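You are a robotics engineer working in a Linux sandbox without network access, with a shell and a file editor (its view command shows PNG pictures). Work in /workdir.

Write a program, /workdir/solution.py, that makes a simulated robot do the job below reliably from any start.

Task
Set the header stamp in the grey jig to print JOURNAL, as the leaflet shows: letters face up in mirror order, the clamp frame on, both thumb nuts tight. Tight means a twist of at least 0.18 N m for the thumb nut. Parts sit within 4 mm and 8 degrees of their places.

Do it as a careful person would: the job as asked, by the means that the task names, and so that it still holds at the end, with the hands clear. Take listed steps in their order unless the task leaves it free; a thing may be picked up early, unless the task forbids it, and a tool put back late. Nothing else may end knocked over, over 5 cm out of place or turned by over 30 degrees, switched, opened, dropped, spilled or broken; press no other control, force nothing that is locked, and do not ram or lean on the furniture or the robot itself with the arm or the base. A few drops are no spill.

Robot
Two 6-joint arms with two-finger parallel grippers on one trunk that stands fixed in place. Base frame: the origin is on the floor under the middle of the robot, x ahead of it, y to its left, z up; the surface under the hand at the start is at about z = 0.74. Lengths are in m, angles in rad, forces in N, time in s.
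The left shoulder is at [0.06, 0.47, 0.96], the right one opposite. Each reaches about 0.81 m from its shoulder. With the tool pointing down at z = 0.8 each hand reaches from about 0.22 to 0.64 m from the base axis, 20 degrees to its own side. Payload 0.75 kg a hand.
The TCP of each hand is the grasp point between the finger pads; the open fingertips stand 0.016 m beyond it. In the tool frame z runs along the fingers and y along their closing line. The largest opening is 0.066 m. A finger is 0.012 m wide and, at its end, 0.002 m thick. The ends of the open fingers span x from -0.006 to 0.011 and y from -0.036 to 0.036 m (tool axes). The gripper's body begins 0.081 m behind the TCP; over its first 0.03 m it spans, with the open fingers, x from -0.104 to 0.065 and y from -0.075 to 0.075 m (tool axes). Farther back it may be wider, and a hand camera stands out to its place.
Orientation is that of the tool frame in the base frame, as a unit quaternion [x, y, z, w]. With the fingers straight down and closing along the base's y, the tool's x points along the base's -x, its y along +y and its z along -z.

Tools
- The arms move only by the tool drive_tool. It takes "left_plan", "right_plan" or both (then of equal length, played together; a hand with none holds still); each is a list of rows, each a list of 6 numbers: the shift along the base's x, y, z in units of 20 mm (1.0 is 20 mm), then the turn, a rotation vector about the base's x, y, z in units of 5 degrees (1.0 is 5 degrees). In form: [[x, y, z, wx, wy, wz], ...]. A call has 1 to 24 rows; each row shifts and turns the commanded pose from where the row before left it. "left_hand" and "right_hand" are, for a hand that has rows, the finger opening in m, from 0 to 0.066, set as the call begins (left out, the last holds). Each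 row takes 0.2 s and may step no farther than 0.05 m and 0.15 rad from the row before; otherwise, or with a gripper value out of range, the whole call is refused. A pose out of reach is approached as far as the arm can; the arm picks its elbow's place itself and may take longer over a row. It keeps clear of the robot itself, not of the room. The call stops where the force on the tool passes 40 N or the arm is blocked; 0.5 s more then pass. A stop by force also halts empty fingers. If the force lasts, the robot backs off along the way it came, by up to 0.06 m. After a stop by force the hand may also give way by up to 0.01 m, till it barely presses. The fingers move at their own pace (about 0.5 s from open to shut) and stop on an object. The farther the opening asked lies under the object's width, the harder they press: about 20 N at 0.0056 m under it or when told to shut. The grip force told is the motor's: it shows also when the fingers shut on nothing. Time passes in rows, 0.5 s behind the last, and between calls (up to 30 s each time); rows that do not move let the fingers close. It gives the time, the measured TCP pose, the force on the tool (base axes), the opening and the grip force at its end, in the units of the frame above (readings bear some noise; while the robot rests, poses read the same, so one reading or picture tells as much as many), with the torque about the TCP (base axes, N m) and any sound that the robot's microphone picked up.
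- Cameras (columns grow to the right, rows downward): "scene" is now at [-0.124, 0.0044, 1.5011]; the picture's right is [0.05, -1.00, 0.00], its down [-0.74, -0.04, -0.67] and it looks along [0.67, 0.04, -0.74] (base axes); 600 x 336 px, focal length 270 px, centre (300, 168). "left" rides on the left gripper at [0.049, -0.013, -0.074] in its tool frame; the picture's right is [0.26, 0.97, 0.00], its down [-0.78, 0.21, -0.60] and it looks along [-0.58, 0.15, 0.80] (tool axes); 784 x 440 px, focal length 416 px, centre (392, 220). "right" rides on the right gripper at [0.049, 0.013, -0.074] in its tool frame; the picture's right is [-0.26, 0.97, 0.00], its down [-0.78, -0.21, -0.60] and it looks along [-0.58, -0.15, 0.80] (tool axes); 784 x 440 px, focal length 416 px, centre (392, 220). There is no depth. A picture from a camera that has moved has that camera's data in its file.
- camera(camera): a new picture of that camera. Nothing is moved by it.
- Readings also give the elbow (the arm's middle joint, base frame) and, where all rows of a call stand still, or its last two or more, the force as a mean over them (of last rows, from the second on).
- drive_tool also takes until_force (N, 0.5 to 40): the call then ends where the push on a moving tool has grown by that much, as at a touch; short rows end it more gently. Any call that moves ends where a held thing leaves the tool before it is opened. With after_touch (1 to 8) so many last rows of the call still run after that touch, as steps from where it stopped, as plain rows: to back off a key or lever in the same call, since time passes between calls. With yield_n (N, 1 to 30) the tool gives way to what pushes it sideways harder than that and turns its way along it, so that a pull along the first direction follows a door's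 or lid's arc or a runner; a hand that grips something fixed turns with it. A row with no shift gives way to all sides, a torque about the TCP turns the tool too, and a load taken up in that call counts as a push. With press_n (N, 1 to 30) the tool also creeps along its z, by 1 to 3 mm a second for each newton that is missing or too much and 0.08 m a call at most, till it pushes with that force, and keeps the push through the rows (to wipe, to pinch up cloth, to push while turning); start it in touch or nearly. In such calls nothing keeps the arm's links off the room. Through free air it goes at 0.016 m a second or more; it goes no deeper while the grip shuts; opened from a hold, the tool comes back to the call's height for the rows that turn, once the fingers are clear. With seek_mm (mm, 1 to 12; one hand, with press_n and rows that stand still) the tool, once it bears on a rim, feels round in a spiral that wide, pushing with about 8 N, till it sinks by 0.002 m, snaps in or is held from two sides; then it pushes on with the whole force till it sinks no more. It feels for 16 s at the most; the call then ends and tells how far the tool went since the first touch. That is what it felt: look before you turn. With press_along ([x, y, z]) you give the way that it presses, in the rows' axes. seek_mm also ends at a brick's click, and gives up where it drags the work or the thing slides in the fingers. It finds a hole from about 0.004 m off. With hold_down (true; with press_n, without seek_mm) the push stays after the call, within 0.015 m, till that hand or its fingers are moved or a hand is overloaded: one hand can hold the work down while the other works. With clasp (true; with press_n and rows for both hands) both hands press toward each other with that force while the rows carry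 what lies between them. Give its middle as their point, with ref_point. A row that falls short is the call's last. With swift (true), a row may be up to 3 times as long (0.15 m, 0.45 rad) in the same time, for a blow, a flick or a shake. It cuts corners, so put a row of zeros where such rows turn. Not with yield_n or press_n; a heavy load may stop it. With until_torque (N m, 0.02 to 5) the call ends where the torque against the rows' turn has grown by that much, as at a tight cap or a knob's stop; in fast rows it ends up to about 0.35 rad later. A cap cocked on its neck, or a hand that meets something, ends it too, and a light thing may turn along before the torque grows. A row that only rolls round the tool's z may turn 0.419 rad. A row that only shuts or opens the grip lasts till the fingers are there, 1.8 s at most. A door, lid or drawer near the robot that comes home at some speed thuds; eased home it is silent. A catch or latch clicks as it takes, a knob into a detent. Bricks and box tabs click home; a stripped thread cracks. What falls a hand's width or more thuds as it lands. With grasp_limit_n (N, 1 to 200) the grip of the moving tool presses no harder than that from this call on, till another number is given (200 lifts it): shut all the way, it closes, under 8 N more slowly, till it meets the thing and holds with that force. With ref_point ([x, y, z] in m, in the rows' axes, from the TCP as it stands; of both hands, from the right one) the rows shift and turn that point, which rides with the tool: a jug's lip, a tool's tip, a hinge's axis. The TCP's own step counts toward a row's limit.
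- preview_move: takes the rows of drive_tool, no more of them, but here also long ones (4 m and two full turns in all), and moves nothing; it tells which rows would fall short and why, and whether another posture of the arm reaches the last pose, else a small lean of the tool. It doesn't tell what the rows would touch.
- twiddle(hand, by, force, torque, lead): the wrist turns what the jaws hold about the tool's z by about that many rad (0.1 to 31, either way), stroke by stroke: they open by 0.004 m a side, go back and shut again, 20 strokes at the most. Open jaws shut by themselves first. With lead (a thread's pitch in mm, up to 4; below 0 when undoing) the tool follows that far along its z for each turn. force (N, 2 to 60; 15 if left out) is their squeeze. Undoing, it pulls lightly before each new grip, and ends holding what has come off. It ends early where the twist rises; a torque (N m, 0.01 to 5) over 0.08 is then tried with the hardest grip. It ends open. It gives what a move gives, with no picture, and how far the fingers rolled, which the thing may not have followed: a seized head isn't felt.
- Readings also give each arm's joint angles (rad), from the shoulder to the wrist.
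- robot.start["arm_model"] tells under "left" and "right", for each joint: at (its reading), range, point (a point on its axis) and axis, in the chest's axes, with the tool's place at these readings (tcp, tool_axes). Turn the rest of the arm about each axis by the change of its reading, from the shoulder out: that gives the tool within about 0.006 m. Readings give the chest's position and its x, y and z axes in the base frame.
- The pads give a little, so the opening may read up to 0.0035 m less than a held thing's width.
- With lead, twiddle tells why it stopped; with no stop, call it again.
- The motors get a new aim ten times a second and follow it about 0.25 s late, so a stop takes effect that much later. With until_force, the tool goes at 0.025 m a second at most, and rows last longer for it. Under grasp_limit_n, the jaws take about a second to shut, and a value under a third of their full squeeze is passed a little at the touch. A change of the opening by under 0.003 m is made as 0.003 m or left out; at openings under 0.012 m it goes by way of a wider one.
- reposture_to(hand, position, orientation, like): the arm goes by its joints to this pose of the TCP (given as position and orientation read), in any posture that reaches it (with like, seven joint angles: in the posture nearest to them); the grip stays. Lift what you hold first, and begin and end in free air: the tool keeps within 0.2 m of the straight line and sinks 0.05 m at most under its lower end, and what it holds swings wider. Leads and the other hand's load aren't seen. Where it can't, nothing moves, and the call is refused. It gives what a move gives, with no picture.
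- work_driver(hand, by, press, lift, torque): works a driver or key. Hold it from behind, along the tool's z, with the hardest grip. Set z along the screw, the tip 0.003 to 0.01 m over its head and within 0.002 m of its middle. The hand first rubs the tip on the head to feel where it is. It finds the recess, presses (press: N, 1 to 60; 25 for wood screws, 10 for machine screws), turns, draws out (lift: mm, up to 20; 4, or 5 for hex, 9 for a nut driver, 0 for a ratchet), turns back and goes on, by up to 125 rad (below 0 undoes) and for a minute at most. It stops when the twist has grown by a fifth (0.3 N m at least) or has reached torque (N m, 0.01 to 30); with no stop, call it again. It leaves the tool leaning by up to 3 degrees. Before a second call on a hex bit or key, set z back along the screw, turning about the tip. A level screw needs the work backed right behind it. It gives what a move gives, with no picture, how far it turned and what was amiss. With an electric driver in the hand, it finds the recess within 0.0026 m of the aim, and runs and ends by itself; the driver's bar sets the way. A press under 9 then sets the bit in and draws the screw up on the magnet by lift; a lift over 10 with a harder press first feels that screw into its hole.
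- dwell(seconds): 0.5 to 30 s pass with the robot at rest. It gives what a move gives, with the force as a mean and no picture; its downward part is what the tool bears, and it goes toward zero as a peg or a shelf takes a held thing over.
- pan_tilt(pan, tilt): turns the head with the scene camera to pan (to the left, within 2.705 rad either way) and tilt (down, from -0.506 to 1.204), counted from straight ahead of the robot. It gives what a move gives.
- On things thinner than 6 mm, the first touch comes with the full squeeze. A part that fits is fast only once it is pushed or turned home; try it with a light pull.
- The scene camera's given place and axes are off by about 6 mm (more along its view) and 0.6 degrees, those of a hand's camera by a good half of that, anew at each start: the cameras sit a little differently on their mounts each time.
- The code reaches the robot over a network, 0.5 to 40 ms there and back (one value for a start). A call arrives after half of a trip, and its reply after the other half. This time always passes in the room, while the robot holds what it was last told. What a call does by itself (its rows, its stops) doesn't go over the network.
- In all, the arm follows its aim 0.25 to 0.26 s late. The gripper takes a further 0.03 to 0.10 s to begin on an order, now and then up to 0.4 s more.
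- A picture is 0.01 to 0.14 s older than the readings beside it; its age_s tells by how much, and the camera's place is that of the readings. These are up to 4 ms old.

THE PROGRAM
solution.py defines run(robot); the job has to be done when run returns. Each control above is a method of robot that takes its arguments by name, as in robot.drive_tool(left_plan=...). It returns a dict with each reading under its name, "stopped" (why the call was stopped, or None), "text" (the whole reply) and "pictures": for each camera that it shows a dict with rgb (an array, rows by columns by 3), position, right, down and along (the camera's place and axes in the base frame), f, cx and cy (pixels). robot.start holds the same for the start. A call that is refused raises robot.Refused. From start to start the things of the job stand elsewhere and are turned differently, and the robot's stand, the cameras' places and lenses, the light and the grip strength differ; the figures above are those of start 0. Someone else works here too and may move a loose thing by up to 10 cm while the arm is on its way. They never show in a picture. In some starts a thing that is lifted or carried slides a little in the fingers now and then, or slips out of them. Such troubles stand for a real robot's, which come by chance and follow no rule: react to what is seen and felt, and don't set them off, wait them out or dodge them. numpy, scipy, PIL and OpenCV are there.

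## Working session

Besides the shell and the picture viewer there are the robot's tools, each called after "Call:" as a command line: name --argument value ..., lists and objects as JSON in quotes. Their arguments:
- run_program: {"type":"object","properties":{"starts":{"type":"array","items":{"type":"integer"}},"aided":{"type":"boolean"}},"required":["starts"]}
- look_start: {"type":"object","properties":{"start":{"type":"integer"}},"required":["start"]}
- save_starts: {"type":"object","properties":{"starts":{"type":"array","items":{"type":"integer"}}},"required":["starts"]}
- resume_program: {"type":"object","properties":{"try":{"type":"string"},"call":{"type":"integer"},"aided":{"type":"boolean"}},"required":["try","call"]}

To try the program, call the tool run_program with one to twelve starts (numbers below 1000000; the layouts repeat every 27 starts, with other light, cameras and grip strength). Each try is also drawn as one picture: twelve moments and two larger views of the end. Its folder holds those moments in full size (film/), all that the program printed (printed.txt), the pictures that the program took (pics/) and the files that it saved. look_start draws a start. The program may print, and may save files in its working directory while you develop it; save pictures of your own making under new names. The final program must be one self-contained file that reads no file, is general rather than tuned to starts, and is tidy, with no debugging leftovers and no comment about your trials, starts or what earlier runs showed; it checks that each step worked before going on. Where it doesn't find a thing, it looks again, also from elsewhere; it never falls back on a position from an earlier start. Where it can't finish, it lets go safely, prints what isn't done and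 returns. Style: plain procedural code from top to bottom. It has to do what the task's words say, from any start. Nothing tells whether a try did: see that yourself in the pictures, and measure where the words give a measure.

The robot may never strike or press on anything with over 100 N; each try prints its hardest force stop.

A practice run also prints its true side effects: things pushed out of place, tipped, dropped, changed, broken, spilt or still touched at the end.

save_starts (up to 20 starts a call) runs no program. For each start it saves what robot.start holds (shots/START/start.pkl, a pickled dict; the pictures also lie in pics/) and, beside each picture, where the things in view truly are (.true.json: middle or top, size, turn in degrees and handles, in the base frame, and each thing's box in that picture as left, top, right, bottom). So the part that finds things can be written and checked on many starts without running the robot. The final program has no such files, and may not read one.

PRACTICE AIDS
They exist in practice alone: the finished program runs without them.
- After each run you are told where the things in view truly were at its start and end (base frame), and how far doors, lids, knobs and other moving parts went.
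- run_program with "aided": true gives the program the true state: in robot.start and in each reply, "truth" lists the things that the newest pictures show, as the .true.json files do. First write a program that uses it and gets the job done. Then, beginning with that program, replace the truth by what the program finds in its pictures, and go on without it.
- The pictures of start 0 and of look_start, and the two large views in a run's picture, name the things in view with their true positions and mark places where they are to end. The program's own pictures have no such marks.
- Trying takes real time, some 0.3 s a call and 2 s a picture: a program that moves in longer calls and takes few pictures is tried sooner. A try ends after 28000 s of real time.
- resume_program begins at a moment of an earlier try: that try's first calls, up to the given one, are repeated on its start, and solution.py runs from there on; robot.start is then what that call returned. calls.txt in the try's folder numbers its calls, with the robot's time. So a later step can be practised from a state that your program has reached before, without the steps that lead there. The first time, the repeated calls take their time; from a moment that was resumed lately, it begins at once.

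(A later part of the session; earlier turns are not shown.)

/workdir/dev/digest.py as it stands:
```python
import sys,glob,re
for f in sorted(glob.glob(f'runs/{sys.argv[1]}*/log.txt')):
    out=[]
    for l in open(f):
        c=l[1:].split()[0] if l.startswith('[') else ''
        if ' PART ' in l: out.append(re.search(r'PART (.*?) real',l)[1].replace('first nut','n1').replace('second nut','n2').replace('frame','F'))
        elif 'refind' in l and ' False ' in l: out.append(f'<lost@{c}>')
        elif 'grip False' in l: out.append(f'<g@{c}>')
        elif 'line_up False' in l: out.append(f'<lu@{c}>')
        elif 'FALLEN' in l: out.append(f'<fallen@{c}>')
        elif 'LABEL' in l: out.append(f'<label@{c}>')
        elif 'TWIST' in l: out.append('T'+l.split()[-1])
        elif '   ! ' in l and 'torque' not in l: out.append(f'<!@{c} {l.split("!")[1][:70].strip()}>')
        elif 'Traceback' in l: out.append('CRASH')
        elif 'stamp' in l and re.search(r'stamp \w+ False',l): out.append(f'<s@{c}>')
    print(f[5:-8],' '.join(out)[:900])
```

View /workdir/v/a.png

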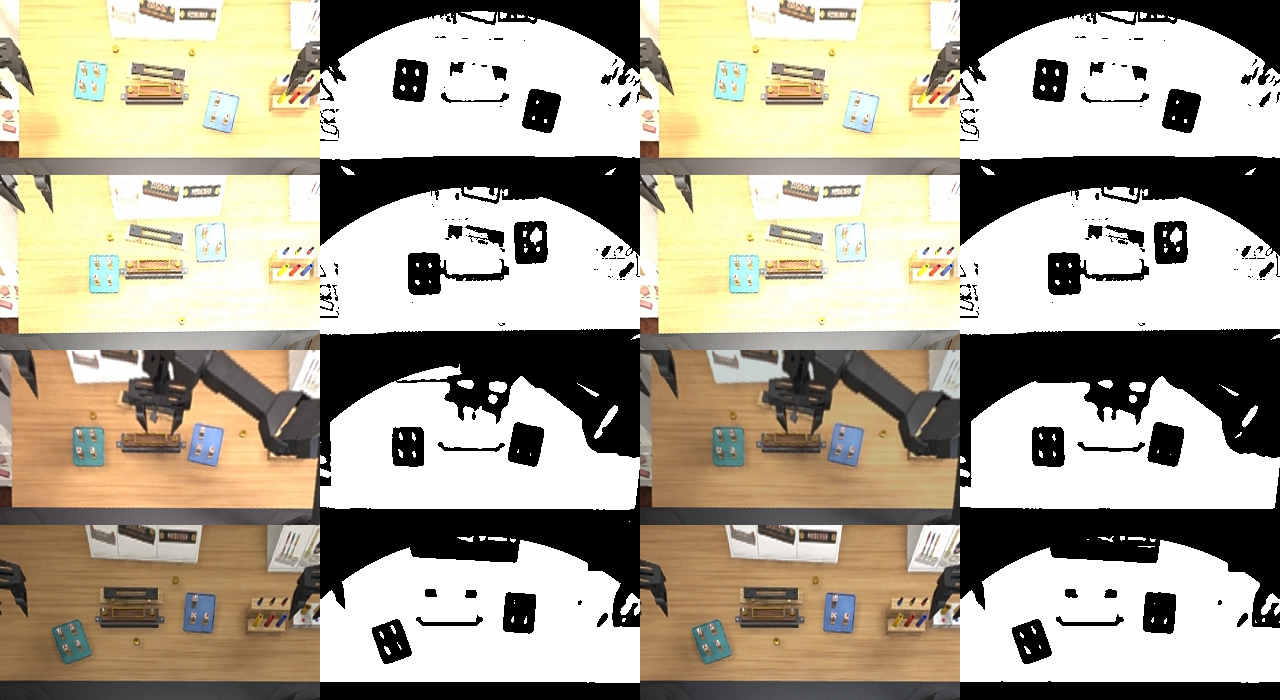

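Call:
run_program --starts '[302,1128,1170,1174,1090,1149,1044,1147,1032,1004,1116,1028]' --aided true

```text
start 302: the program ran to its end; ended at 858 s after 503 calls; force stops 0; side effects: none; picture: runs/052_start302/film.png
truly, at the start (base frame, m): letter block middle [0.349, 0.315, 0.76], turned -70.0 degrees; letter block middle [0.458, -0.13, 0.76], turned -94.0 degrees; letter block middle [0.524, -0.135, 0.76], turned -94.0 degrees; letter block middle [0.454, -0.18, 0.76], turned -94.0 degrees; letter block middle [0.411, 0.337, 0.76], turned -70.0 degrees; letter block middle [0.332, 0.362, 0.76], turned -70.0 degrees; letter block middle [0.394, 0.384, 0.76], turned -70.0 degrees; clamp frame middle [0.555, 0.113, 0.758], turned -91.0 degrees; thumb nut middle [0.374, 0.092, 0.746], turned 177.0 degrees; thumb nut middle [0.618, -0.062, 0.746], turned -117.0 degrees; marble pen stand middle [0.475, -0.64, 0.764], turned -90.0 degrees; fountain pen cap middle [0.428, -0.46, 0.777], turned -90.0 degrees; nib section middle [0.485, -0.46, 0.784], turned 90.0 degrees; fountain pen cap middle [0.428, -0.415, 0.777], turned -90.0 degrees; nib section middle [0.485, -0.415, 0.784], turned 90.0 degrees; nib holder middle [0.455, -0.415, 0.767], turned -90.0 degrees
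truly, at the end (base frame, m): letter block middle [0.465, 0.069, 0.786], turned -91.0 degrees; letter block middle [0.465, 0.084, 0.786], turned -91.0 degrees; letter block middle [0.465, 0.102, 0.786], turned -91.0 degrees; letter block middle [0.465, 0.118, 0.786], turned -91.0 degrees; letter block middle [0.465, 0.135, 0.786], turned -91.0 degrees; letter block middle [0.465, 0.152, 0.786], turned -90.0 degrees; letter block middle [0.465, 0.169, 0.786], turned -90.0 degrees; clamp frame middle [0.464, 0.12, 0.782], turned 90.0 degrees; thumb nut middle [0.465, 0.028, 0.792], turned 59.0 degrees; thumb nut middle [0.465, 0.212, 0.792], turned 27.0 degrees; fountain pen cap middle [0.428, -0.415, 0.777], turned -90.0 degrees; fountain pen cap middle [0.428, -0.37, 0.777], turned -90.0 degrees; fountain pen cap middle [0.428, -0.46, 0.777], turned -90.0 degrees; teal type tray middle [0.372, 0.349, 0.745], turned -70.0 degrees; nib section middle [0.485, -0.415, 0.784], turned 90.0 degrees; nib section middle [0.485, -0.37, 0.784], turned 90.0 degrees
JOURNAL is set, the frame is on and both nuts are tight.

start 1128: the program ran to its end; ended at 812 s after 470 calls; force stops 0; side effects: none; picture: runs/052_start1128/film.png
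truly, at the start (base frame, m): letter block middle [0.329, 0.108, 0.76], turned -86.0 degrees; letter block middle [0.464, -0.329, 0.76], turned -73.0 degrees; letter block middle [0.527, -0.31, 0.76], turned -73.0 degrees; letter block middle [0.478, -0.377, 0.76], turned -73.0 degrees; letter block middle [0.395, 0.112, 0.76], turned -86.0 degrees; letter block middle [0.326, 0.158, 0.76], turned -86.0 degrees; letter block middle [0.391, 0.162, 0.76], turned -86.0 degrees; clamp frame middle [0.558, -0.064, 0.758], turned -81.0 degrees; thumb nut middle [0.555, 0.301, 0.746], turned 11.0 degrees; thumb nut middle [0.652, -0.278, 0.746], turned -59.0 degrees; teal type tray middle [0.36, 0.135, 0.745], turned -86.0 degrees; header stamp block middle [0.465, -0.08, 0.772], turned -90.0 degrees; frame rest middle [0.558, -0.064, 0.747], turned -81.0 degrees; blue type tray middle [0.502, -0.343, 0.745], turned -73.0 degrees
truly, at the end (base frame, m): letter block middle [0.466, -0.048, 0.786], turned -90.0 degrees; letter block middle [0.466, -0.032, 0.786], turned -90.0 degrees; clamp frame middle [0.465, -0.08, 0.782], turned -90.0 degrees; thumb nut middle [0.465, 0.012, 0.792], turned -176.0 degrees; thumb nut middle [0.465, -0.172, 0.792], turned 59.0 degrees; fountain pen cap middle [0.428, -0.57, 0.777], turned -90.0 degrees; blue type tray middle [0.503, -0.343, 0.745], turned -73.0 degrees; nib section middle [0.485, -0.57, 0.784], turned 90.0 degrees; fountain pen cap middle [0.428, -0.615, 0.777], turned -90.0 degrees; nib holder middle [0.455, -0.615, 0.767], turned -90.0 degrees; fountain pen cap middle [0.428, -0.66, 0.777], turned -90.0 degrees; teal type tray middle [0.36, 0.135, 0.745], turned -86.0 degrees; nib section middle [0.485, -0.66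, 0.784], turned 90.0 degrees; header stamp block middle [0.465, -0.08, 0.772], turned -90.0 degrees
JOURNAL is set, the frame is on and both nuts are tight.

start 1170: the program ran to its end; ended at 849 s after 488 calls; force stops 0; side effects: none; picture: runs/052_start1170/film.png
truly, at the start (base frame, m): letter block middle [0.493, 0.182, 0.76], turned -80.0 degrees; letter block middle [0.466, -0.248, 0.76], turned -87.0 degrees; letter block middle [0.532, -0.245, 0.76], turned -87.0 degrees; letter block middle [0.469, -0.298, 0.76], turned -87.0 degrees; letter block middle [0.558, 0.193, 0.76], turned -80.0 degrees; letter block middle [0.484, 0.231, 0.76], turned -80.0 degrees; letter block middle [0.549, 0.243, 0.76], turned -80.0 degrees; clamp frame middle [0.61, -0.024, 0.758], turned -83.0 degrees; thumb nut middle [0.647, 0.207, 0.746], turned -46.0 degrees; thumb nut middle [0.697, -0.153, 0.746], turned -58.0 degrees; teal type tray middle [0.521, 0.212, 0.745], turned -80.0 degrees; header stamp block middle [0.515, -0.03, 0.772], turned -90.0 degrees; blue type tray middle [0.501, -0.271, 0.745], turned -87.0 degrees
truly, at the end (base frame, m): letter block middle [0.515, -0.08, 0.786], turned -90.0 degrees; letter block middle [0.515, -0.065, 0.786], turned -90.0 degrees; letter block middle [0.515, -0.048, 0.786], turned -90.0 degrees; letter block middle [0.515, -0.031, 0.786], turned -90.0 degrees; letter block middle [0.515, -0.015, 0.786], turned -90.0 degrees; letter block middle [0.515, 0.003, 0.786], turned -90.0 degrees; letter block middle [0.515, 0.019, 0.786], turned -90.0 degrees; clamp frame middle [0.515, -0.03, 0.782], turned -90.0 degrees; thumb nut middle [0.515, -0.122, 0.792], turned -12.0 degrees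; thumb nut middle [0.515, 0.062, 0.792], turned -65.0 degrees; fountain pen cap middle [0.478, -0.52, 0.777], turned -90.0 degrees; fountain pen cap middle [0.478, -0.565, 0.777], turned -90.0 degrees; nib section middle [0.535, -0.52, 0.784], turned 90.0 degrees; blue type tray middle [0.501, -0.271, 0.745], turned -87.0 degrees; nib section middle [0.535, -0.565, 0.784], turned 90.0 degrees; fountain pen cap middle [0.478, -0.61, 0.777], turned -90.0 degrees
JOURNAL is set, the frame is on and both nuts are tight.

start 1174: the program ran to its end; ended at 822 s after 474 calls; force stops 0; side effects: none; picture: runs/052_start1174/film.png
truly, at the start (base frame, m): letter block middle [0.395, 0.258, 0.76], turned -95.0 degrees; letter block middle [0.392, -0.152, 0.76], turned -105.0 degrees; letter block middle [0.456, -0.169, 0.76], turned -105.0 degrees; letter block middle [0.379, -0.2, 0.76], turned -105.0 degrees; letter block middle [0.461, 0.252, 0.76], turned -95.0 degrees; letter block middle [0.399, 0.307, 0.76], turned -95.0 degrees; letter block middle [0.465, 0.302, 0.76], turned -95.0 degrees; clamp frame middle [0.595, 0.034, 0.758], turned -88.0 degrees; thumb nut middle [0.617, -0.169, 0.746], turned 98.0 degrees; thumb nut middle [0.613, -0.269, 0.746], turned 47.0 degrees; teal type tray middle [0.43, 0.28, 0.745], turned -95.0 degrees; blue type tray middle [0.417, -0.184, 0.745], turned -105.0 degrees; header stamp block middle [0.465, 0.02, 0.772], turned -90.0 degrees; frame rest middle [0.595, 0.034, 0.747], turned -88.0 degrees
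truly, at the end (base frame, m): letter block middle [0.465, 0.001, 0.786], turned -91.0 degrees; letter block middle [0.465, 0.034, 0.786], turned -91.0 degrees; letter block middle [0.465, 0.051, 0.786], turned -90.0 degrees; letter block middle [0.465, 0.067, 0.786], turned -89.0 degrees; clamp frame middle [0.465, 0.019, 0.782], turned -90.0 degrees; thumb nut middle [0.465, -0.072, 0.792], turned 75.0 degrees; thumb nut middle [0.465, 0.112, 0.792], turned -172.0 degrees; fountain pen cap middle [0.428, -0.47, 0.777], turned -90.0 degrees; fountain pen cap middle [0.428, -0.515, 0.777], turned -90.0 degrees; nib section middle [0.485, -0.47, 0.784], turned 90.0 degrees; nib section middle [0.485, -0.515, 0.784], turned 90.0 degrees; fountain pen cap middle [0.428, -0.56, 0.777], turned -90.0 degrees; teal type tray middle [0.43, 0.28, 0.745], turned -95.0 degrees; nib holder middle [0.455, -0.515, 0.767], turned -90.0 degrees; nib section middle [0.485, -0.56, 0.784], turned 90.0 degrees; blue type tray middle [0.417, -0.184, 0.745], turned -105.0 degrees
JOURNAL is set, the frame is on and both nuts are tight.

start 1090: the program ran to its end; ended at 878 s after 524 calls; force stops 0; side effects: none; picture: runs/052_start1090/film.png
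truly, at the start (base frame, m): letter block middle [0.418, 0.195, 0.76], turned -91.0 degrees; letter block middle [0.54, -0.185, 0.76], turned -88.0 degrees; letter block middle [0.605, -0.183, 0.76], turned -88.0 degrees; letter block middle [0.542, -0.235, 0.76], turned -88.0 degrees; letter block middle [0.484, 0.194, 0.76], turned -91.0 degrees; letter block middle [0.419, 0.245, 0.76], turned -91.0 degrees; letter block middle [0.485, 0.244, 0.76], turned -91.0 degrees; clamp frame middle [0.596, 0.009, 0.758], turned -101.0 degrees; thumb nut middle [0.597, 0.194, 0.746], turned 107.0 degrees; thumb nut middle [0.259, -0.09, 0.746], turned -151.0 degrees; fountain pen cap middle [0.428, -0.56, 0.777], turned -90.0 degrees; nib section middle [0.485, -0.56, 0.784], turned 90.0 degrees; fountain pen cap middle [0.428, -0.515, 0.777], turned -90.0 degrees; marble pen stand middle [0.475, -0.74, 0.764], turned -90.0 degrees; nib section middle [0.485, -0.515, 0.784], turned 90.0 degrees; nib holder middle [0.455, -0.515, 0.767], turned -90.0 degrees
truly, at the end (base frame, m): letter block middle [0.465, -0.015, 0.786], turned -90.0 degrees; letter block middle [0.465, 0.002, 0.786], turned -90.0 degrees; letter block middle [0.465, 0.019, 0.786], turned -90.0 degrees; letter block middle [0.465, 0.035, 0.786], turned -90.0 degrees; letter block middle [0.465, 0.053, 0.786], turned -90.0 degrees; letter block middle [0.465, 0.069, 0.786], turned -90.0 degrees; clamp frame middle [0.465, 0.02, 0.782], turned -90.0 degrees; thumb nut middle [0.465, -0.072, 0.792], turned 93.0 degrees; thumb nut middle [0.465, 0.112, 0.792], turned -2.0 degrees; fountain pen cap middle [0.428, -0.47, 0.777], turned -90.0 degrees; fountain pen cap middle [0.428, -0.515, 0.777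], turned -90.0 degrees; nib section middle [0.485, -0.47, 0.784], turned 90.0 degrees; fountain pen cap middle [0.428, -0.56, 0.777], turned -90.0 degrees; nib section middle [0.485, -0.515, 0.784], turned 90.0 degrees; nib holder middle [0.455, -0.515, 0.767], turned -90.0 degrees; nib section middle [0.485, -0.56, 0.784], turned 90.0 degrees
JOURNAL is set, the frame is on and both nuts are tight.

start 1149: the program ran to its end; ended at 812 s after 477 calls; force stops 0; side effects: none; picture: runs/052_start1149/film.png
truly, at the start (base frame, m): letter block middle [0.419, 0.241, 0.76], turned -90.0 degrees; letter block middle [0.436, -0.165, 0.76], turned -102.0 degrees; letter block middle [0.5, -0.178, 0.76], turned -102.0 degrees; letter block middle [0.426, -0.214, 0.76], turned -102.0 degrees; letter block middle [0.485, 0.241, 0.76], turned -90.0 degrees; letter block middle [0.418, 0.291, 0.76], turned -90.0 degrees; letter block middle [0.484, 0.291, 0.76], turned -90.0 degrees; clamp frame middle [0.612, 0.027, 0.758], turned -105.0 degrees; thumb nut middle [0.572, 0.247, 0.746], turned -120.0 degrees; header stamp block middle [0.465, 0.02, 0.772], turned -90.0 degrees; blue type tray middle [0.463, -0.196, 0.745], turned -102.0 degrees; teal type tray middle [0.452, 0.266, 0.745], turned -90.0 degrees; frame rest middle [0.612, 0.027, 0.747], turned -105.0 degrees
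truly, at the end (base frame, m): letter block middle [0.465, -0.03, 0.786], turned -90.0 degrees; letter block middle [0.465, -0.015, 0.786], turned -89.0 degrees; letter block middle [0.465, 0.003, 0.786], turned -90.0 degrees; letter block middle [0.464, 0.019, 0.786], turned -90.0 degrees; letter block middle [0.464, 0.036, 0.786], turned -90.0 degrees; letter block middle [0.464, 0.053, 0.786], turned -90.0 degrees; letter block middle [0.464, 0.069, 0.786], turned -90.0 degrees; clamp frame middle [0.465, 0.019, 0.782], turned -89.0 degrees; thumb nut middle [0.464, 0.112, 0.792], turned -17.0 degrees; fountain pen cap middle [0.428, -0.47, 0.777], turned -90.0 degrees; fountain pen cap middle [0.428, -0.515, 0.777], turned -90.0 degrees; nib section middle [0.485, -0.47, 0.784], turned 90.0 degrees; nib section middle [0.485, -0.515, 0.784], turned 90.0 degrees; fountain pen cap middle [0.428, -0.56, 0.777], turned -90.0 degrees; nib holder middle [0.455, -0.515, 0.767], turned -90.0 degrees; teal type tray middle [0.451, 0.266, 0.745], turned -90.0 degrees
JOURNAL is set, the frame is on and both nuts are tight.

start 1044: the program ran to its end; ended at 1046 s after 566 calls; force stops 0; side effects: none; picture: runs/052_start1044/film.png
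truly, at the start (base frame, m): letter block middle [0.476, 0.243, 0.76], turned -127.0 degrees; letter block middle [0.483, -0.267, 0.76], turned -100.0 degrees; letter block middle [0.548, -0.278, 0.76], turned -100.0 degrees; letter block middle [0.475, -0.316, 0.76], turned -100.0 degrees; letter block middle [0.528, 0.203, 0.76], turned -127.0 degrees; letter block middle [0.506, 0.283, 0.76], turned -127.0 degrees; letter block middle [0.559, 0.243, 0.76], turned -127.0 degrees; clamp frame middle [0.575, -0.008, 0.758], turned -88.0 degrees; thumb nut middle [0.344, 0.094, 0.746], turned 105.0 degrees; thumb nut middle [0.3, -0.065, 0.746], turned -86.0 degrees; teal type tray middle [0.517, 0.243, 0.745], turned -127.0 degrees; header stamp block middle [0.465, -0.03, 0.772], turned -90.0 degrees; header stamp leaflet middle [0.744, 0.085, 0.873], turned -95.0 degrees; frame rest middle [0.575, -0.008, 0.747], turned -88.0 degrees
truly, at the end (base frame, m): letter block middle [0.464, -0.064, 0.786], turned -90.0 degrees; letter block middle [0.464, -0.047, 0.786], turned -90.0 degrees; letter block middle [0.465, -0.031, 0.786], turned -90.0 degrees; letter block middle [0.465, -0.014, 0.786], turned -90.0 degrees; letter block middle [0.464, 0.003, 0.786], turned -90.0 degrees; letter block middle [0.464, 0.019, 0.786], turned -90.0 degrees; clamp frame middle [0.464, -0.029, 0.782], turned -90.0 degrees; thumb nut middle [0.464, 0.063, 0.792], turned -67.0 degrees; fountain pen cap middle [0.428, -0.52, 0.777], turned -90.0 degrees; nib section middle [0.485, -0.52, 0.784], turned 90.0 degrees; fountain pen cap middle [0.428, -0.565, 0.777], turned -90.0 degrees; nib section middle [0.485, -0.565, 0.784], turned 90.0 degrees; nib holder middle [0.455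, -0.565, 0.767], turned -90.0 degrees; fountain pen cap middle [0.428, -0.61, 0.777], turned -90.0 degrees; blue type tray middle [0.511, -0.297, 0.745], turned -100.0 degrees; teal type tray middle [0.517, 0.243, 0.745], turned -127.0 degrees
JOURNAL is set, the frame is on and both nuts are tight.

start 1147: the program ran to its end; ended at 1267 s after 399 calls; force stops 0; side effects: none; picture: runs/052_start1147/film.png
truly, at the start (base frame, m): letter block middle [0.395, 0.258, 0.76], turned -95.0 degrees; letter block middle [0.392, -0.152, 0.76], turned -105.0 degrees; letter block middle [0.456, -0.168, 0.76], turned -105.0 degrees; letter block middle [0.379, -0.2, 0.76], turned -105.0 degrees; letter block middle [0.461, 0.252, 0.76], turned -95.0 degrees; letter block middle [0.399, 0.308, 0.76], turned -95.0 degrees; letter block middle [0.465, 0.302, 0.76], turned -95.0 degrees; clamp frame middle [0.595, 0.035, 0.758], turned -88.0 degrees; thumb nut middle [0.617, -0.168, 0.746], turned 98.0 degrees; thumb nut middle [0.613, -0.268, 0.746], turned 47.0 degrees; blue type tray middle [0.417, -0.184, 0.745], turned -105.0 degrees; header stamp block middle [0.465, 0.02, 0.772], turned -90.0 degrees; teal type tray middle [0.43, 0.28, 0.745], turned -95.0 degrees; frame rest middle [0.595, 0.035, 0.747], turned -88.0 degrees; fountain pen cap middle [0.428, -0.47, 0.777], turned -90.0 degrees
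truly, at the end (base frame, m): letter block middle [0.465, -0.031, 0.786], turned -90.0 degrees; letter block middle [0.465, -0.016, 0.786], turned -90.0 degrees; letter block middle [0.465, 0.002, 0.786], turned -90.0 degrees; letter block middle [0.465, 0.019, 0.786], turned -90.0 degrees; letter block middle [0.465, 0.035, 0.786], turned -90.0 degrees; letter block middle [0.465, 0.053, 0.786], turned -90.0 degrees; letter block middle [0.465, 0.068, 0.786], turned -90.0 degrees; clamp frame middle [0.465, 0.019, 0.782], turned -90.0 degrees; thumb nut middle [0.617, -0.168, 0.746], turned 98.0 degrees; thumb nut middle [0.613, -0.268, 0.746], turned 47.0 degrees; fountain pen cap middle [0.428, -0.47, 0.777], turned -90.0 degrees; fountain pen cap middle [0.428, -0.515, 0.777], turned -90.0 degrees; nib section middle [0.485, -0.47, 0.784], turned 90.0 degrees; nib section middle [0.485, -0.515, 0.784], turned 90.0 degrees; fountain pen cap middle [0.428, -0.56, 0.777], turned -90.0 degrees; teal type tray middle [0.43, 0.28, 0.745], turned -95.0 degrees
Not done: frame, first nut, second nut

start 1032: the program ran to its end; ended at 815 s after 474 calls; force stops 0; side effects: none; picture: runs/052_start1032/film.png
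truly, at the start (base frame, m): letter block middle [0.447, 0.274, 0.76], turned -94.0 degrees; letter block middle [0.466, -0.181, 0.76], turned -83.0 degrees; letter block middle [0.532, -0.173, 0.76], turned -83.0 degrees; letter block middle [0.472, -0.231, 0.76], turned -83.0 degrees; letter block middle [0.513, 0.27, 0.76], turned -94.0 degrees; letter block middle [0.45, 0.324, 0.76], turned -94.0 degrees; letter block middle [0.516, 0.32, 0.76], turned -94.0 degrees; clamp frame middle [0.544, 0.041, 0.758], turned -89.0 degrees; header stamp block middle [0.465, 0.02, 0.772], turned -90.0 degrees; frame rest middle [0.544, 0.041, 0.747], turned -89.0 degrees; blue type tray middle [0.502, -0.202, 0.745], turned -83.0 degrees; teal type tray middle [0.481, 0.297, 0.745], turned -94.0 degrees
truly, at the end (base frame, m): letter block middle [0.465, -0.015, 0.786], turned -90.0 degrees; letter block middle [0.465, 0.003, 0.786], turned -91.0 degrees; letter block middle [0.465, 0.019, 0.786], turned -91.0 degrees; letter block middle [0.465, 0.036, 0.786], turned -91.0 degrees; letter block middle [0.465, 0.053, 0.786], turned -90.0 degrees; letter block middle [0.465, 0.069, 0.786], turned -90.0 degrees; clamp frame middle [0.465, 0.021, 0.782], turned -90.0 degrees; thumb nut middle [0.465, -0.072, 0.792], turned 73.0 degrees; thumb nut middle [0.465, 0.112, 0.792], turned -25.0 degrees; fountain pen cap middle [0.428, -0.47, 0.777], turned -90.0 degrees; fountain pen cap middle [0.428, -0.515, 0.777], turned -90.0 degrees; nib section middle [0.485, -0.47, 0.784], turned 90.0 degrees; fountain pen cap middle [0.428, -0.56, 0.777], turned -90.0 degrees; nib section middle [0.485, -0.515, 0.784], turned 90.0 degrees; nib holder middle [0.455, -0.515, 0.767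], turned -90.0 degrees; nib section middle [0.485, -0.56, 0.784], turned 90.0 degrees
JOURNAL is set, the frame is on and both nuts are tight.

start 1004: the program ran to its end; ended at 880 s after 512 calls; force stops 0; side effects: none; picture: runs/052_start1004/film.png
truly, at the start (base frame, m): letter block middle [0.349, 0.314, 0.76], turned -70.0 degrees; letter block middle [0.458, -0.13, 0.76], turned -94.0 degrees; letter block middle [0.524, -0.136, 0.76], turned -94.0 degrees; letter block middle [0.454, -0.18, 0.76], turned -94.0 degrees; letter block middle [0.411, 0.337, 0.76], turned -70.0 degrees; letter block middle [0.332, 0.361, 0.76], turned -70.0 degrees; letter block middle [0.394, 0.384, 0.76], turned -70.0 degrees; clamp frame middle [0.555, 0.113, 0.758], turned -91.0 degrees; thumb nut middle [0.374, 0.092, 0.746], turned 177.0 degrees; marble pen stand middle [0.475, -0.64, 0.764], turned -90.0 degrees; fountain pen cap middle [0.428, -0.46, 0.777], turned -90.0 degrees; nib section middle [0.485, -0.46, 0.784], turned 90.0 degrees; fountain pen cap middle [0.428, -0.415, 0.777], turned -90.0 degrees; nib section middle [0.485, -0.415, 0.784], turned 90.0 degrees; nib holder middle [0.455, -0.415, 0.767], turned -90.0 degrees; fountain pen cap middle [0.428, -0.37, 0.777], turned -90.0 degrees
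truly, at the end (base frame, m): letter block middle [0.465, 0.151, 0.786], turned -90.0 degrees; letter block middle [0.465, 0.168, 0.786], turned -90.0 degrees; clamp frame middle [0.465, 0.12, 0.782], turned -90.0 degrees; thumb nut middle [0.465, 0.212, 0.792], turned 28.0 degrees; fountain pen cap middle [0.428, -0.415, 0.777], turned -90.0 degrees; fountain pen cap middle [0.428, -0.37, 0.777], turned -90.0 degrees; fountain pen cap middle [0.428, -0.46, 0.777], turned -90.0 degrees; teal type tray middle [0.372, 0.349, 0.745], turned -70.0 degrees; nib section middle [0.485, -0.415, 0.784], turned 90.0 degrees; nib section middle [0.485, -0.37, 0.784], turned 90.0 degrees; nib section middle [0.485, -0.46, 0.784], turned 90.0 degrees; nib holder middle [0.455, -0.415, 0.767], turned -90.0 degrees; marble pen stand middle [0.475, -0.64, 0.764], turned -90.0 degrees; header stamp block middle [0.465, 0.12, 0.772], turned -90.0 degrees; blue type tray middle [0.489, -0.158, 0.745], turned -94.0 degrees; frame rest middle [0.555, 0.113, 0.747], turned -91.0 degrees
JOURNAL is set, the frame is on and both nuts are tight.

start 1116: the program ran to its end; ended at 915 s after 545 calls; force stops 0; side effects: none; picture: runs/052_start1116/film.png
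truly, at the start (base frame, m): letter block middle [0.493, 0.182, 0.76], turned -80.0 degrees; letter block middle [0.466, -0.248, 0.76], turned -87.0 degrees; letter block middle [0.532, -0.244, 0.76], turned -87.0 degrees; letter block middle [0.469, -0.298, 0.76], turned -87.0 degrees; letter block middle [0.558, 0.194, 0.76], turned -80.0 degrees; letter block middle [0.484, 0.231, 0.76], turned -80.0 degrees; letter block middle [0.549, 0.243, 0.76], turned -80.0 degrees; clamp frame middle [0.61, -0.023, 0.758], turned -83.0 degrees; thumb nut middle [0.647, 0.208, 0.746], turned -46.0 degrees; thumb nut middle [0.697, -0.153, 0.746], turned -58.0 degrees; header stamp block middle [0.515, -0.03, 0.772], turned -90.0 degrees; teal type tray middle [0.521, 0.212, 0.745], turned -80.0 degrees; blue type tray middle [0.501, -0.271, 0.745], turned -87.0 degrees; frame rest middle [0.61, -0.023, 0.747], turned -83.0 degrees
truly, at the end (base frame, m): letter block middle [0.515, -0.08, 0.786], turned -90.0 degrees; letter block middle [0.515, -0.065, 0.786], turned -90.0 degrees; letter block middle [0.515, -0.048, 0.786], turned -90.0 degrees; letter block middle [0.515, -0.032, 0.786], turned -90.0 degrees; letter block middle [0.515, -0.015, 0.786], turned -90.0 degrees; letter block middle [0.516, 0.002, 0.786], turned -90.0 degrees; letter block middle [0.516, 0.018, 0.786], turned -90.0 degrees; clamp frame middle [0.516, -0.031, 0.782], turned -90.0 degrees; thumb nut middle [0.515, -0.122, 0.792], turned -179.0 degrees; thumb nut middle [0.515, 0.062, 0.792], turned -65.0 degrees; fountain pen cap middle [0.478, -0.52, 0.777], turned -90.0 degrees; fountain pen cap middle [0.478, -0.565, 0.777], turned -90.0 degrees; nib section middle [0.535, -0.52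, 0.784], turned 90.0 degrees; blue type tray middle [0.501, -0.271, 0.745], turned -87.0 degrees; nib section middle [0.535, -0.565, 0.784], turned 90.0 degrees; nib holder middle [0.505, -0.565, 0.767], turned -90.0 degrees
JOURNAL is set, the frame is on and both nuts are tight.

start 1028: the program ran to its end; ended at 1336 s after 692 calls; force stops 0; side effects: none; picture: runs/052_start1028/film.png
truly, at the start (base frame, m): letter block middle [0.516, 0.21, 0.76], turned -71.0 degrees; letter block middle [0.516, -0.272, 0.76], turned -105.0 degrees; letter block middle [0.58, -0.288, 0.76], turned -105.0 degrees; letter block middle [0.504, -0.32, 0.76], turned -105.0 degrees; letter block middle [0.578, 0.232, 0.76], turned -71.0 degrees; letter block middle [0.499, 0.257, 0.76], turned -71.0 degrees; letter block middle [0.562, 0.279, 0.76], turned -71.0 degrees; clamp frame middle [0.615, -0.02, 0.758], turned -79.0 degrees; thumb nut middle [0.662, 0.248, 0.746], turned -87.0 degrees; thumb nut middle [0.435, -0.07, 0.746], turned -176.0 degrees; header stamp block middle [0.515, -0.03, 0.772], turned -90.0 degrees; teal type tray middle [0.539, 0.244, 0.745], turned -71.0 degrees; frame rest middle [0.615, -0.02, 0.747], turned -79.0 degrees; blue type tray middle [0.542, -0.304, 0.745], turned -105.0 degrees
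truly, at the end (base frame, m): letter block middle [0.515, -0.08, 0.786], turned -90.0 degrees; letter block middle [0.515, -0.065, 0.786], turned -90.0 degrees; letter block middle [0.515, -0.048, 0.786], turned -91.0 degrees; letter block middle [0.515, -0.031, 0.786], turned -90.0 degrees; letter block middle [0.515, -0.015, 0.786], turned -90.0 degrees; letter block middle [0.515, 0.003, 0.786], turned -90.0 degrees; letter block middle [0.515, 0.018, 0.786], turned -90.0 degrees; clamp frame middle [0.515, -0.03, 0.782], turned -90.0 degrees; thumb nut middle [0.515, -0.122, 0.792], turned 51.0 degrees; thumb nut middle [0.515, 0.062, 0.792], turned 154.0 degrees; fountain pen cap middle [0.478, -0.52, 0.777], turned -90.0 degrees; fountain pen cap middle [0.478, -0.565, 0.777], turned -90.0 degrees; nib section middle [0.535, -0.52, 0.784], turned 90.0 degrees; nib section middle [0.535, -0.565, 0.784], turned 90.0 degrees; nib holder middle [0.505, -0.565, 0.767], turned -90.0 degrees; blue type tray middle [0.542, -0.304, 0.745], turned -105.0 degrees
JOURNAL is set, the frame is on and both nuts are tight.
```

```bash
cd /workdir; python3 dev/digest.py 052; grep -n "PART frame" runs/052_start1147/log.txt | head; awk '/PART frame/{f=1} f' runs/052_start1147/log.txt | cut -c1-210 | grep -v "      miss" | head -110; ls runs/052_start1147 | tail -40 | tr '\n' ' '
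```

```text
052_start1004 J O O U U R R N A A L F n1 n1 T0.26 n2 n2 <lost@395> n2 T0.36
052_start1028 J J O U R N <lu@158> A L F F F <lost@245> <fallen@255> F <fallen@269> F n1 n1 <!@320 drive_tool stopped in row 7 (right hand): the held thing left the too> <fallen@326> n1 <fallen@349> n1 <fallen@390> n1 n1 n1 T0.38 n2 n2 <!@663 drive_tool None left hand out of reach, approached as far as the arm> T0.40 <!@687 drive_tool None left hand out of reach, approached as far as the arm>
052_start1032 J O U R R N A L F <lu@199> F n1 n1 T0.28 n2 n2 T0.34
052_start1044 J J O U R N A L <lu@212> <lu@221> <lu@231> F F F <lost@272> <fallen@286> F n1 n1 T0.34 n2 n2 T0.37
052_start1090 J O U U R N A L F F n1 <lu@262> n1 <lu@306> T0.21 n2 n2 T0.24
052_start1116 J J O U <lu@119> R N A L <lu@207> F F n1 n1 n1 T0.29 n2 n2 T0.33
052_start1128 J O U R N N A L F F n1 n1 <!@289 drive_tool stopped in row 3 (right hand): the held thing left the too> T0.33 n2 n2 T0.33
052_start1147 J O U R N A L F F <!@199 drive_tool stopped in row 9 (left hand): the held thing left the tool> <s@207> <s@209> <s@211> <s@213> <fallen@213> F <s@220> <s@222> <s@224> <s@226> <fallen@226> F <s@233> <s@235> <s@237> <s@239> <fallen@239> F <s@246> <s@250> <s@252> <fallen@252> F <s@259> <s@261> <fallen@261> F <s@268> <s@270> <fallen@270> F <s@277> <s@279> <s@281> <s@283> <fallen@283> F <s@290> <s@294> <s@296> <fallen@296> <s@301> <lost@301> <lost@303> <s@306> <lost@306> <s@308> <lost@308> <s@311> <lost@311> <s@313> <lost@313> <s@320> <s@322> <fallen@322> F <s@329> <s@331> <s@333> <s@335> <fallen@335> F <s@342> <s@344> <s@346> <s@348> <fallen@348> F <s@355> <fallen@355> F <s@362> <s@364> <s@366> <s@368> <fallen@368> <s@373> <lost@373> <lost@375> <s@378> <lost@378> <s@380> <lost@380> <s@383> <lost@383> <s@385> <lost@385> <s@392>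 <s@396> <s@398> <fallen@398> F
052_start1149 J O O <lost@81> U R R N A L F F n1 n1 T0.22 n2 n2 n2 T0.32
052_start1170 J J O U R N A L F F n1 n1 n1 T0.29 n2 n2 T0.34
052_start1174 J O U R R N N <lost@141> N A L F F n1 n1 T0.31 n2 n2 n2 T0.39
052_start302 J O <lost@73> O U U R R N A L F <lu@237> n1 n1 T0.32 n2 n2 n2 T0.36
267:[174 316s] PART frame real 488s cpu 59s
301:[191 351s] PART frame real 549s cpu 72s
335:[213 432s] PART frame real 741s cpu 123s
356:[226 499s] PART frame real 851s cpu 167s
377:[239 565s] PART frame real 957s cpu 210s
398:[252 629s] PART frame real 1062s cpu 251s
413:[261 670s] PART frame real 1123s cpu 275s
428:[270 708s] PART frame real 1180s cpu 299s
449:[283 774s] PART frame real 1284s cpu 344s
504:[322 926s] PART frame real 1502s cpu 431s
[174 316s] PART frame real 488s cpu 59s
[174 316s]  plan frame left cost 15.1 final False w 48.2 tool in part [-5.5 81.9 18.6] z [ 0.41  0.   -0.91] x [-0.9  0.  -0.4] to 350.0 40.0 739.8 0.0 0.0 0.0 lean 0
[175 323s]     travel left True [565. 118. 831.] miss -0.3 -1.4 0.5 -0.1 -0.1 -0.1 gap 66.0
[176 323s]   refind frame True score 0.89 alike 0.85 n 210 moved -0.3 -0.8 -0.0 -0.0 -0.2 0.0 | truth-est [-4.2 -1.3  0. ] yaw 0.1 tilt 0
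[176 323s]  SEATED frame False 129.8 14.8 -24.0 -0.1 -0.4 1.6 in stamp 129.8 14.2 14.0 -0.1 -0.4 1.6
[177 326s]    line_up True -0.2 1.1 -2.3 0.1 0.3 0.1 z 18.0
[178 327s]    sink 0.5 0.6 1.0 -0.0 0.2 0.2 in stamp 130.4 14.8 15.0 -0.1 -0.2 1.8
[179 328s]    fingers 0 -> 47.6 force 28.2
[180 330s]     travel left True [592. 118. 839.] miss -0.1 1.1 -2.4 0.3 0.4 -0.1 gap 47.6
[181 330s]   grip True score 0.89 alike 0.00 n 142 moved -0.5 -0.1 0.0 -0.0 0.0 -0.3 gap 47.6 | truth-est [-4.3 -2.2 -0.2] yaw -0.5 tilt 0
[181 330s]  plan left left cost 10.1 final False w 48.2 tool in part [-4.4 82.  19.1] z [ 0.41 -0.   -0.91] x [-0.9 -0.  -0.4] to 350.0 40.0 739.8 0.0 0.0 0.0 lean 0
[182 338s]     travel left True [346. 122. 784.] miss 1.6 -0.7 3.8 -0.5 -0.6 -0.1 gap 47.6
[183 338s]   stamp left True score 0.80 alike 0.00 n 138 seen-model -0.3 -1.1 0.2 0.1 -0.1 0.2 rest -0.5 -0.6 0.1 0.1 -0.0 0.2
[183 338s]   grip True score 0.78 alike 0.00 n 146 moved -0.9 -0.1 -3.8 0.7 1.7 -0.4 gap 47.6 | truth-est [-2.2 -0.7 -1. ] yaw 0.5 tilt 2
[184 342s]    line_up True 1.1 0.4 0.1 0.2 -0.3 0.2 z 4.8
[185 343s]    sink 0.7 -0.7 2.7 -0.4 -0.1 0.6 in stamp -118.6 18.5 0.0 -0.4 -0.1 0.3
[186 344s]    fingers 63.2 -> 63.6 force 0.1
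[187 347s]     travel left True [346. 122. 784.] miss 0.4 -0.4 0.8 -0.2 0.1 0.2 gap 63.6
[188 347s]    fingers 66.0 -> 63.6 force 0.2
[189 347s]   stamp left True score 0.81 alike 0.00 n 201 seen-model -0.6 -0.7 0.4 -0.1 -0.1 0.1 rest -0.4 -0.4 0.3 -0.1 -0.1 0.1
[189 347s]   refind frame True score 0.91 alike 0.87 n 170 moved 0.9 0.2 0.1 0.2 0.1 0.6 | truth-est [-3.1 -0.6 -0.2] yaw -0.2 tilt 0
[189 347s]  SEATED frame False -117.7 18.0 -37.8 -0.2 -0.0 0.9 in stamp -117.6 18.7 0.2 -0.2 0.0 0.9
[190 351s]     travel left True [425.  22. 868.] miss -0.5 1.1 -0.6 0.4 0.1 0.0 gap 63.6
[191 351s]   stamp left True score 0.80 alike 0.00 n 367 seen-model 0.1 -0.2 0.2 0.2 0.3 0.2 rest 0.1 -0.2 0.1 0.2 0.3 0.2
[191 351s]   refind J True score 0.66 alike 0.78 n 58 moved -0.2 0.3 -0.2 -0.1 -0.0 0.2 | truth-est [-3.5 -1.4 -1.3] yaw -0.8 tilt 0
[191 351s]   refind O True score 0.86 alike 0.86 n 89 moved -0.2 0.2 -0.2 -0.3 -0.0 0.1 | truth-est [-4.5 -1.2 -0.2] yaw -0.9 tilt 0
[191 351s]   refind U True score 0.87 alike 0.87 n 99 moved -0.3 0.4 -0.0 -0.1 0.0 0.2 | truth-est [-5.  -1.4  0.6] yaw -0.5 tilt 0
[191 351s]   refind R True score 0.85 alike 0.88 n 109 moved -0.1 0.4 -0.5 0.1 0.1 0.1 | truth-est [-3.7 -2.2 -0.3] yaw -0.1 tilt 0
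[191 351s]   refind N True score 0.83 alike 0.85 n 121 moved -0.3 0.5 -0.3 -0.0 0.2 0.2 | truth-est [-4.6 -1.5  0. ] yaw -0.2 tilt 0
[191 351s]   refind A True score 0.89 alike 0.82 n 111 moved -0.4 0.5 -0.1 -0.1 0.1 -0.2 | truth-est [-4.4 -2.1  0.1] yaw -0.2 tilt 0
[191 351s]   refind L True score 0.87 alike 0.77 n 77 moved -0.4 0.5 -0.2 -0.0 0.0 0.2 | truth-est [-3.6 -2.  -0.5] yaw -0.4 tilt 0
[191 351s] ROW True
[191 351s] PART frame real 549s cpu 72s
[191 351s]  plan frame left cost 2.4 final True w 40.0 tool in part [ 0.  12.3 18.4] z [-0.   -0.21 -0.98] x [-0.  -1.   0.2] to 468.8 21.5 778.0 0.0 0.0 0.4 lean 0
[192 358s]     travel left True [351.  68. 831.] miss 1.0 0.0 0.6 0.2 -0.1 -0.3 gap 63.6
[193 358s]   refind frame True score 0.89 alike 0.78 n 197 moved 0.2 0.5 -0.1 -0.0 -0.3 -0.0 | truth-est [-3.3 -1.1 -0.1] yaw -0.2 tilt 0
[193 358s]  SEATED frame False -117.4 18.6 -37.9 -0.2 -0.3 0.8 in stamp -117.3 19.3 0.1 -0.2 -0.3 0.8
[194 360s]    line_up True -0.2 0.1 0.0 -0.2 -0.1 0.4 z 4.1
[195 361s]    sink -1.7 1.7 -1.9 0.3 0.4 0.3 in stamp -119.0 21.0 -1.8 0.1 0.0 1.1
[196 363s]    fingers 0 -> 39.2 force 28.0
[197 365s]     travel left True [350.  53. 837.] miss -0.1 0.2 -0.7 0.3 -0.0 0.0 gap 39.2
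[198 365s]   grip True score 0.85 alike 0.00 n 174 moved 0.1 -0.4 -6.4 2.5 0.1 0.0 gap 39.2 | truth-est [-4.1 -1.8 -0.1] yaw -0.2 tilt 3
[198 365s]  plan left left cost 2.4 final True w 40.0 tool in part [-0.  14.7 22.9] z [-0.   -0.25 -0.97] x [-0.  -1.   0.2] to 468.8 21.5 778.0 0.0 0.0 0.4 lean 0
[199 371s]    ! drive_tool stopped in row 9 (left hand): the held thing left the tool; the commanded pose is now the measured one stopped in row 9 (left hand): the held thing left the tool; the commanded pose i
[199 371s]     travel left False [469.  36. 846.] miss -1.8 -0.7 -1.0 0.1 0.2 -0.3 gap 0.0
[200 373s]     travel left True [467.  36. 845.] miss -0.3 0.1 -0.4 0.2 0.2 0.1 gap 66.0
[201 377s]     travel left True [300. 400. 980.] miss -0.3 -0.8 3.2 -0.3 -0.3 0.1 gap 66.0
[203 378s]   by signs 442.0 19.6 796.4 62.7 20.2 131.8 | truth-est [ 19.9  -0.6 -17. ] yaw 36.3 tilt 0
[204 385s]     travel left True [361.  48. 978.] miss -0.2 0.2 -1.6 0.6 0.1 0.0 gap 66.0
[205 385s]   stamp left True score 0.58 alike 0.00 n 392 seen-model 0.5 0.5 -0.2 0.2 -0.6 0.1 rest 0.2 0.3 -0.1 0.1 -0.2 0.1
[205 385s]   by signs 448.1 13.9 787.1 -71.9 15.4 -147.5 | truth-est [13.7  5.3 -7.5] yaw -16.9 tilt 0
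[206 395s]     travel left True [410. 110. 960.] miss 0.7 -0.1 0.6 -0.1 0.3 0.1 gap 66.0
[207 395s]   stamp left False score 0.42 alike 0.00 n 445 seen-model 0.5 0.5 -1.3 0.1 -1.5 0.0 rest 
[207 395s]   by signs 451.1 15.8 779.7 1.5 64.6 2.5 | truth-est [10.3  3.2  0.6] yaw -2.8 tilt 0
[208 406s]     travel left True [362.  -8. 958.] miss -0.1 0.3 -1.4 -0.4 -0.2 -0.1 gap 66.0
[209 406s]   stamp left False score 0.56 alike 0.00 n 414 seen-model 1.4 -0.6 -2.4 -0.1 -0.6 -0.0 rest 
[209 406s]   by signs 452.7 24.5 775.3 -3.3 74.6 -6.2 | truth-est [ 8.4 -5.5  5.6] yaw 7.3 tilt 0
[210 419s]     travel left True [456. 130. 947.] miss -0.7 -0.4 -0.7 0.6 0.2 -0.0 gap 66.0
[211 419s]   stamp left False score 0.45 alike 0.00 n 465 seen-model 0.3 0.1 0.2 0.1 0.5 0.0 rest 
[211 419s]   by signs 453.0 20.3 775.2 -1.7 73.4 -1.7 | truth-est [ 8.2 -1.3  5.7] yaw 2.0 tilt 0
[212 432s]     travel left True [385.  88. 952.] miss 0.5 0.4 1.7 -0.3 -0.1 0.0 gap 66.0
[213 432s]   stamp left False score 0.53 alike 0.00 n 472 seen-model 0.4 0.1 -0.0 0.2 -0.6 0.2 rest 
[213 432s]   by signs 450.5 21.9 779.7 -2.2 76.0 -2.8 | truth-est [10.6 -2.9  1.3] yaw 3.3 tilt 0
[213 432s]  FALLEN FRAME True ('451.1 20.8 779.5 -1.8 67.1 -2.0', np.float64(67.16600867503085), '| truth-est [10.2 -1.8  1. ] yaw 2.3 tilt 0')
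[213 432s]  SEATED frame False -17.8 -0.6 1.5 -2.0 67.1 -2.3 in stamp -17.8 -0.5 39.5 -1.6 67.2 -2.3
[213 432s] PART frame real 741s cpu 123s
[213 432s]  plan frame NONE
[214 446s]     travel left True [300. 400. 980.] miss 0.6 -1.6 1.5 -0.1 -0.3 -0.2 gap 66.0
[216 447s]   by signs 442.3 18.7 796.0 62.0 20.5 132.2 | truth-est [ 19.6   0.3 -16.6] yaw 36.1 tilt 0
[217 453s]     travel left True [362.  47. 978.] miss 0.2 1.1 -1.9 0.1 0.2 0.3 gap 66.0
[218 453s]   stamp left True score 0.57 alike 0.00 n 391 seen-model 0.3 0.3 -0.5 0.1 -0.6 0.1 rest 0.0 0.2 -0.2 0.0 -0.3 0.1
[218 453s]   by signs 446.6 17.5 789.6 -73.5 13.0 -148.6 | truth-est [ 15.2   1.6 -10. ] yaw -15.3 tilt 0
[219 463s]     travel left True [409. 114. 962.] miss -0.9 0.1 1.0 0.2 0.1 -0.0 gap 66.0
[220 463s]   stamp left False score 0.45 alike 0.00 n 443 seen-model 1.4 1.3 -3.2 0.9 -2.2 0.2 rest 
[220 463s]   by signs 454.4 16.8 772.5 1.4 74.5 5.3 | truth-est [6.8 2.1 8.4] yaw -6.2 tilt 0
[221 476s]     travel left True [365.  -7. 951.] miss -0.0 -0.9 -0.8 -0.3 -0.2 -0.1 gap 66.0
[222 476s]   stamp left False score 0.55 alike 0.00 n 398 seen-model 1.7 -0.5 -1.7 -0.0 -0.7 0.0 rest 
[222 476s]   by signs 452.3 22.5 776.5 -2.6 74.1 -4.3 | truth-est [ 8.8 -3.5  4.5] yaw 5.0 tilt 0
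[223 488s]     travel left True [455. 128. 948.] miss 0.2 -0.6 0.6 0.1 -0.1 -0.1 gap 66.0
[224 488s]   stamp left False score 0.45 alike 0.00 n 461 seen-model 0.4 -0.1 0.2 -0.0 0.6 -0.0 rest 
[224 488s]   by signs 453.7 22.0 773.6 -1.9 73.6 -3.1 | truth-est [ 7.4 -3.   7.3] yaw 3.6 tilt 0
[225 499s]     travel left True [385.  90. 950.] miss -0.1 0.8 -0.0 -0.0 0.0 -0.1 gap 66.0
[226 499s]   stamp left False score 0.52 alike 0.00 n 473 seen-model 0.6 0.5 -0.1 0.2 -0.8 0.1 rest 
[226 499s]   by signs 453.5 22.7 774.4 -1.5 74.8 -2.6 | truth-est [ 7.6 -3.7  6.6] yaw 3.1 tilt 0
[226 499s]  FALLEN FRAME True ('453.1 18.1 774.9 -1.7 67.1 -2.0', np.float64(67.11488986171331), '| truth-est [8.2 0.9 5.5] yaw 2.3 tilt 0')
[226 499s]  SEATED frame False -15.8 -3.3 -3.1 -1.9 67.1 -2.3 in stamp -15.8 -3.2 34.9 -1.5 67.1 -2.3
[226 499s] PART frame real 851s cpu 167s
[226 499s]  plan frame NONE
[227 512s]     travel left True [300. 400. 980.] miss 0.0 0.2 1.6 -0.2 -0.2 0.1 gap 66.0
[229 513s]   by signs 439.4 21.0 799.8 -61.2 21.9 -128.9 | truth-est [ 22.5  -2.  -20.4] yaw -39.6 tilt 0
[230 519s]     travel left True [359.  49. 982.] miss 0.3 0.4 -1.5 0.4 0.0 -0.0 gap 66.0
[231 519s]   stamp left True score 0.56 alike 0.00 n 394 seen-model 0.5 -0.2 -0.2 0.2 -0.6 0.1 rest 0.2 -0.2 0.0 0.1 -0.2 0.1
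[231 519s]   by signs 445.8 17.2 791.4 -73.7 12.4 -148.6 | truth-est [ 16.    1.9 -11.8] yaw -15.3 tilt 0
[232 529s]     travel left True [408. 113. 964.] miss 0.2 0.2 0.4 -0.3 0.0 0.1 gap 66.0
[233 529s]   stamp left False score 0.46 alike 0.00 n 480 seen-model 0.1 0.1 -0.2 0.2 0.5 0.0 rest 
[233 529s]   by signs 451.2 23.5 779.1 -3.1 64.9 -2.3 | truth-est [10.2 -4.6  1.2] yaw 2.5 tilt 0
[234 540s]     travel left True [362.  -1. 958.] miss -0.3 -0.7 -0.9 0.2 0.4 -0.0 gap 66.0
[235 540s]   stamp left False score 0.56 alike 0.00 n 403 seen-model 0.4 0.6 -0.2 -1.1 -0.6 -0.5 rest 
[235 540s]   by signs 453.1 23.5 775.1 -3.4 73.1 -5.8 | truth-est [ 8.1 -4.5  5.8] yaw 6.8 tilt 0
[236 553s]     travel left True [456. 129. 946.] miss 0.3 0.8 0.1 -0.0 -0.0 0.2 gap 66.0
[237 553s]   stamp left False score 0.44 alike 0.00 n 488 seen-model 0.3 0.2 0.3 0.1 0.6 0.0 rest 
[237 553s]   by signs 453.0 23.5 775.2 -1.9 73.6 -2.0 | truth-est [ 8.2 -4.5  5.6] yaw 2.4 tilt 0
[238 565s]     travel left True [385.  91. 952.] miss -0.6 -0.4 -1.4 0.5 0.3 -0.3 gap 66.0
[239 565s]   stamp left False score 0.53 alike 0.00 n 472 seen-model 0.5 0.3 -0.1 0.3 -0.7 0.1 rest 
[239 565s]   by signs 450.6 21.5 779.5 -1.7 75.5 -2.1 | truth-est [10.5 -2.5  1.5] yaw 2.5 tilt 0
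[239 565s]  FALLEN FRAME True ('450.8 23.8 780.1 0.3 67.2 1.1', np.float64(67.15142454087841), '| truth-est [10.5 -4.8  0.3] yaw -1.3 tilt 0')
[239 565s]  SEATED frame False -18.1 2.4 2.1 0.1 67.2 0.8 in stamp -18.1 2.5 40.1 0.5 67.1 0.8
[239 565s] PART frame real 957s cpu 210s
[239 565s]  plan frame NONE
[240 578s]     travel left True [300. 400. 980.] miss 0.3 -0.6 2.9 -0.5 -0.8 -0.1 gap 66.0
d301_refind.jpg d303_refind.jpg d306_refind.jpg d308_refind.jpg d311_refind.jpg d313_refind.jpg d373_refind.jpg d375_refind.jpg d378_refind.jpg d380_refind.jpg d383_refind.jpg d385_refind.jpg film film.png log.txt pics printed.txt solution.py state_104.pkl state_121.pkl state_141.pkl state_157.pkl state_174.pkl state_191.pkl state_213.pkl state_226.pkl state_239.pkl state_252.pkl state_261.pkl state_270.pkl state_283.pkl state_322.pkl state_335.pkl state_348.pkl state_355.pkl state_398.pkl state_48.pkl state_66.pkl state_86.pkl views.pkl 
```

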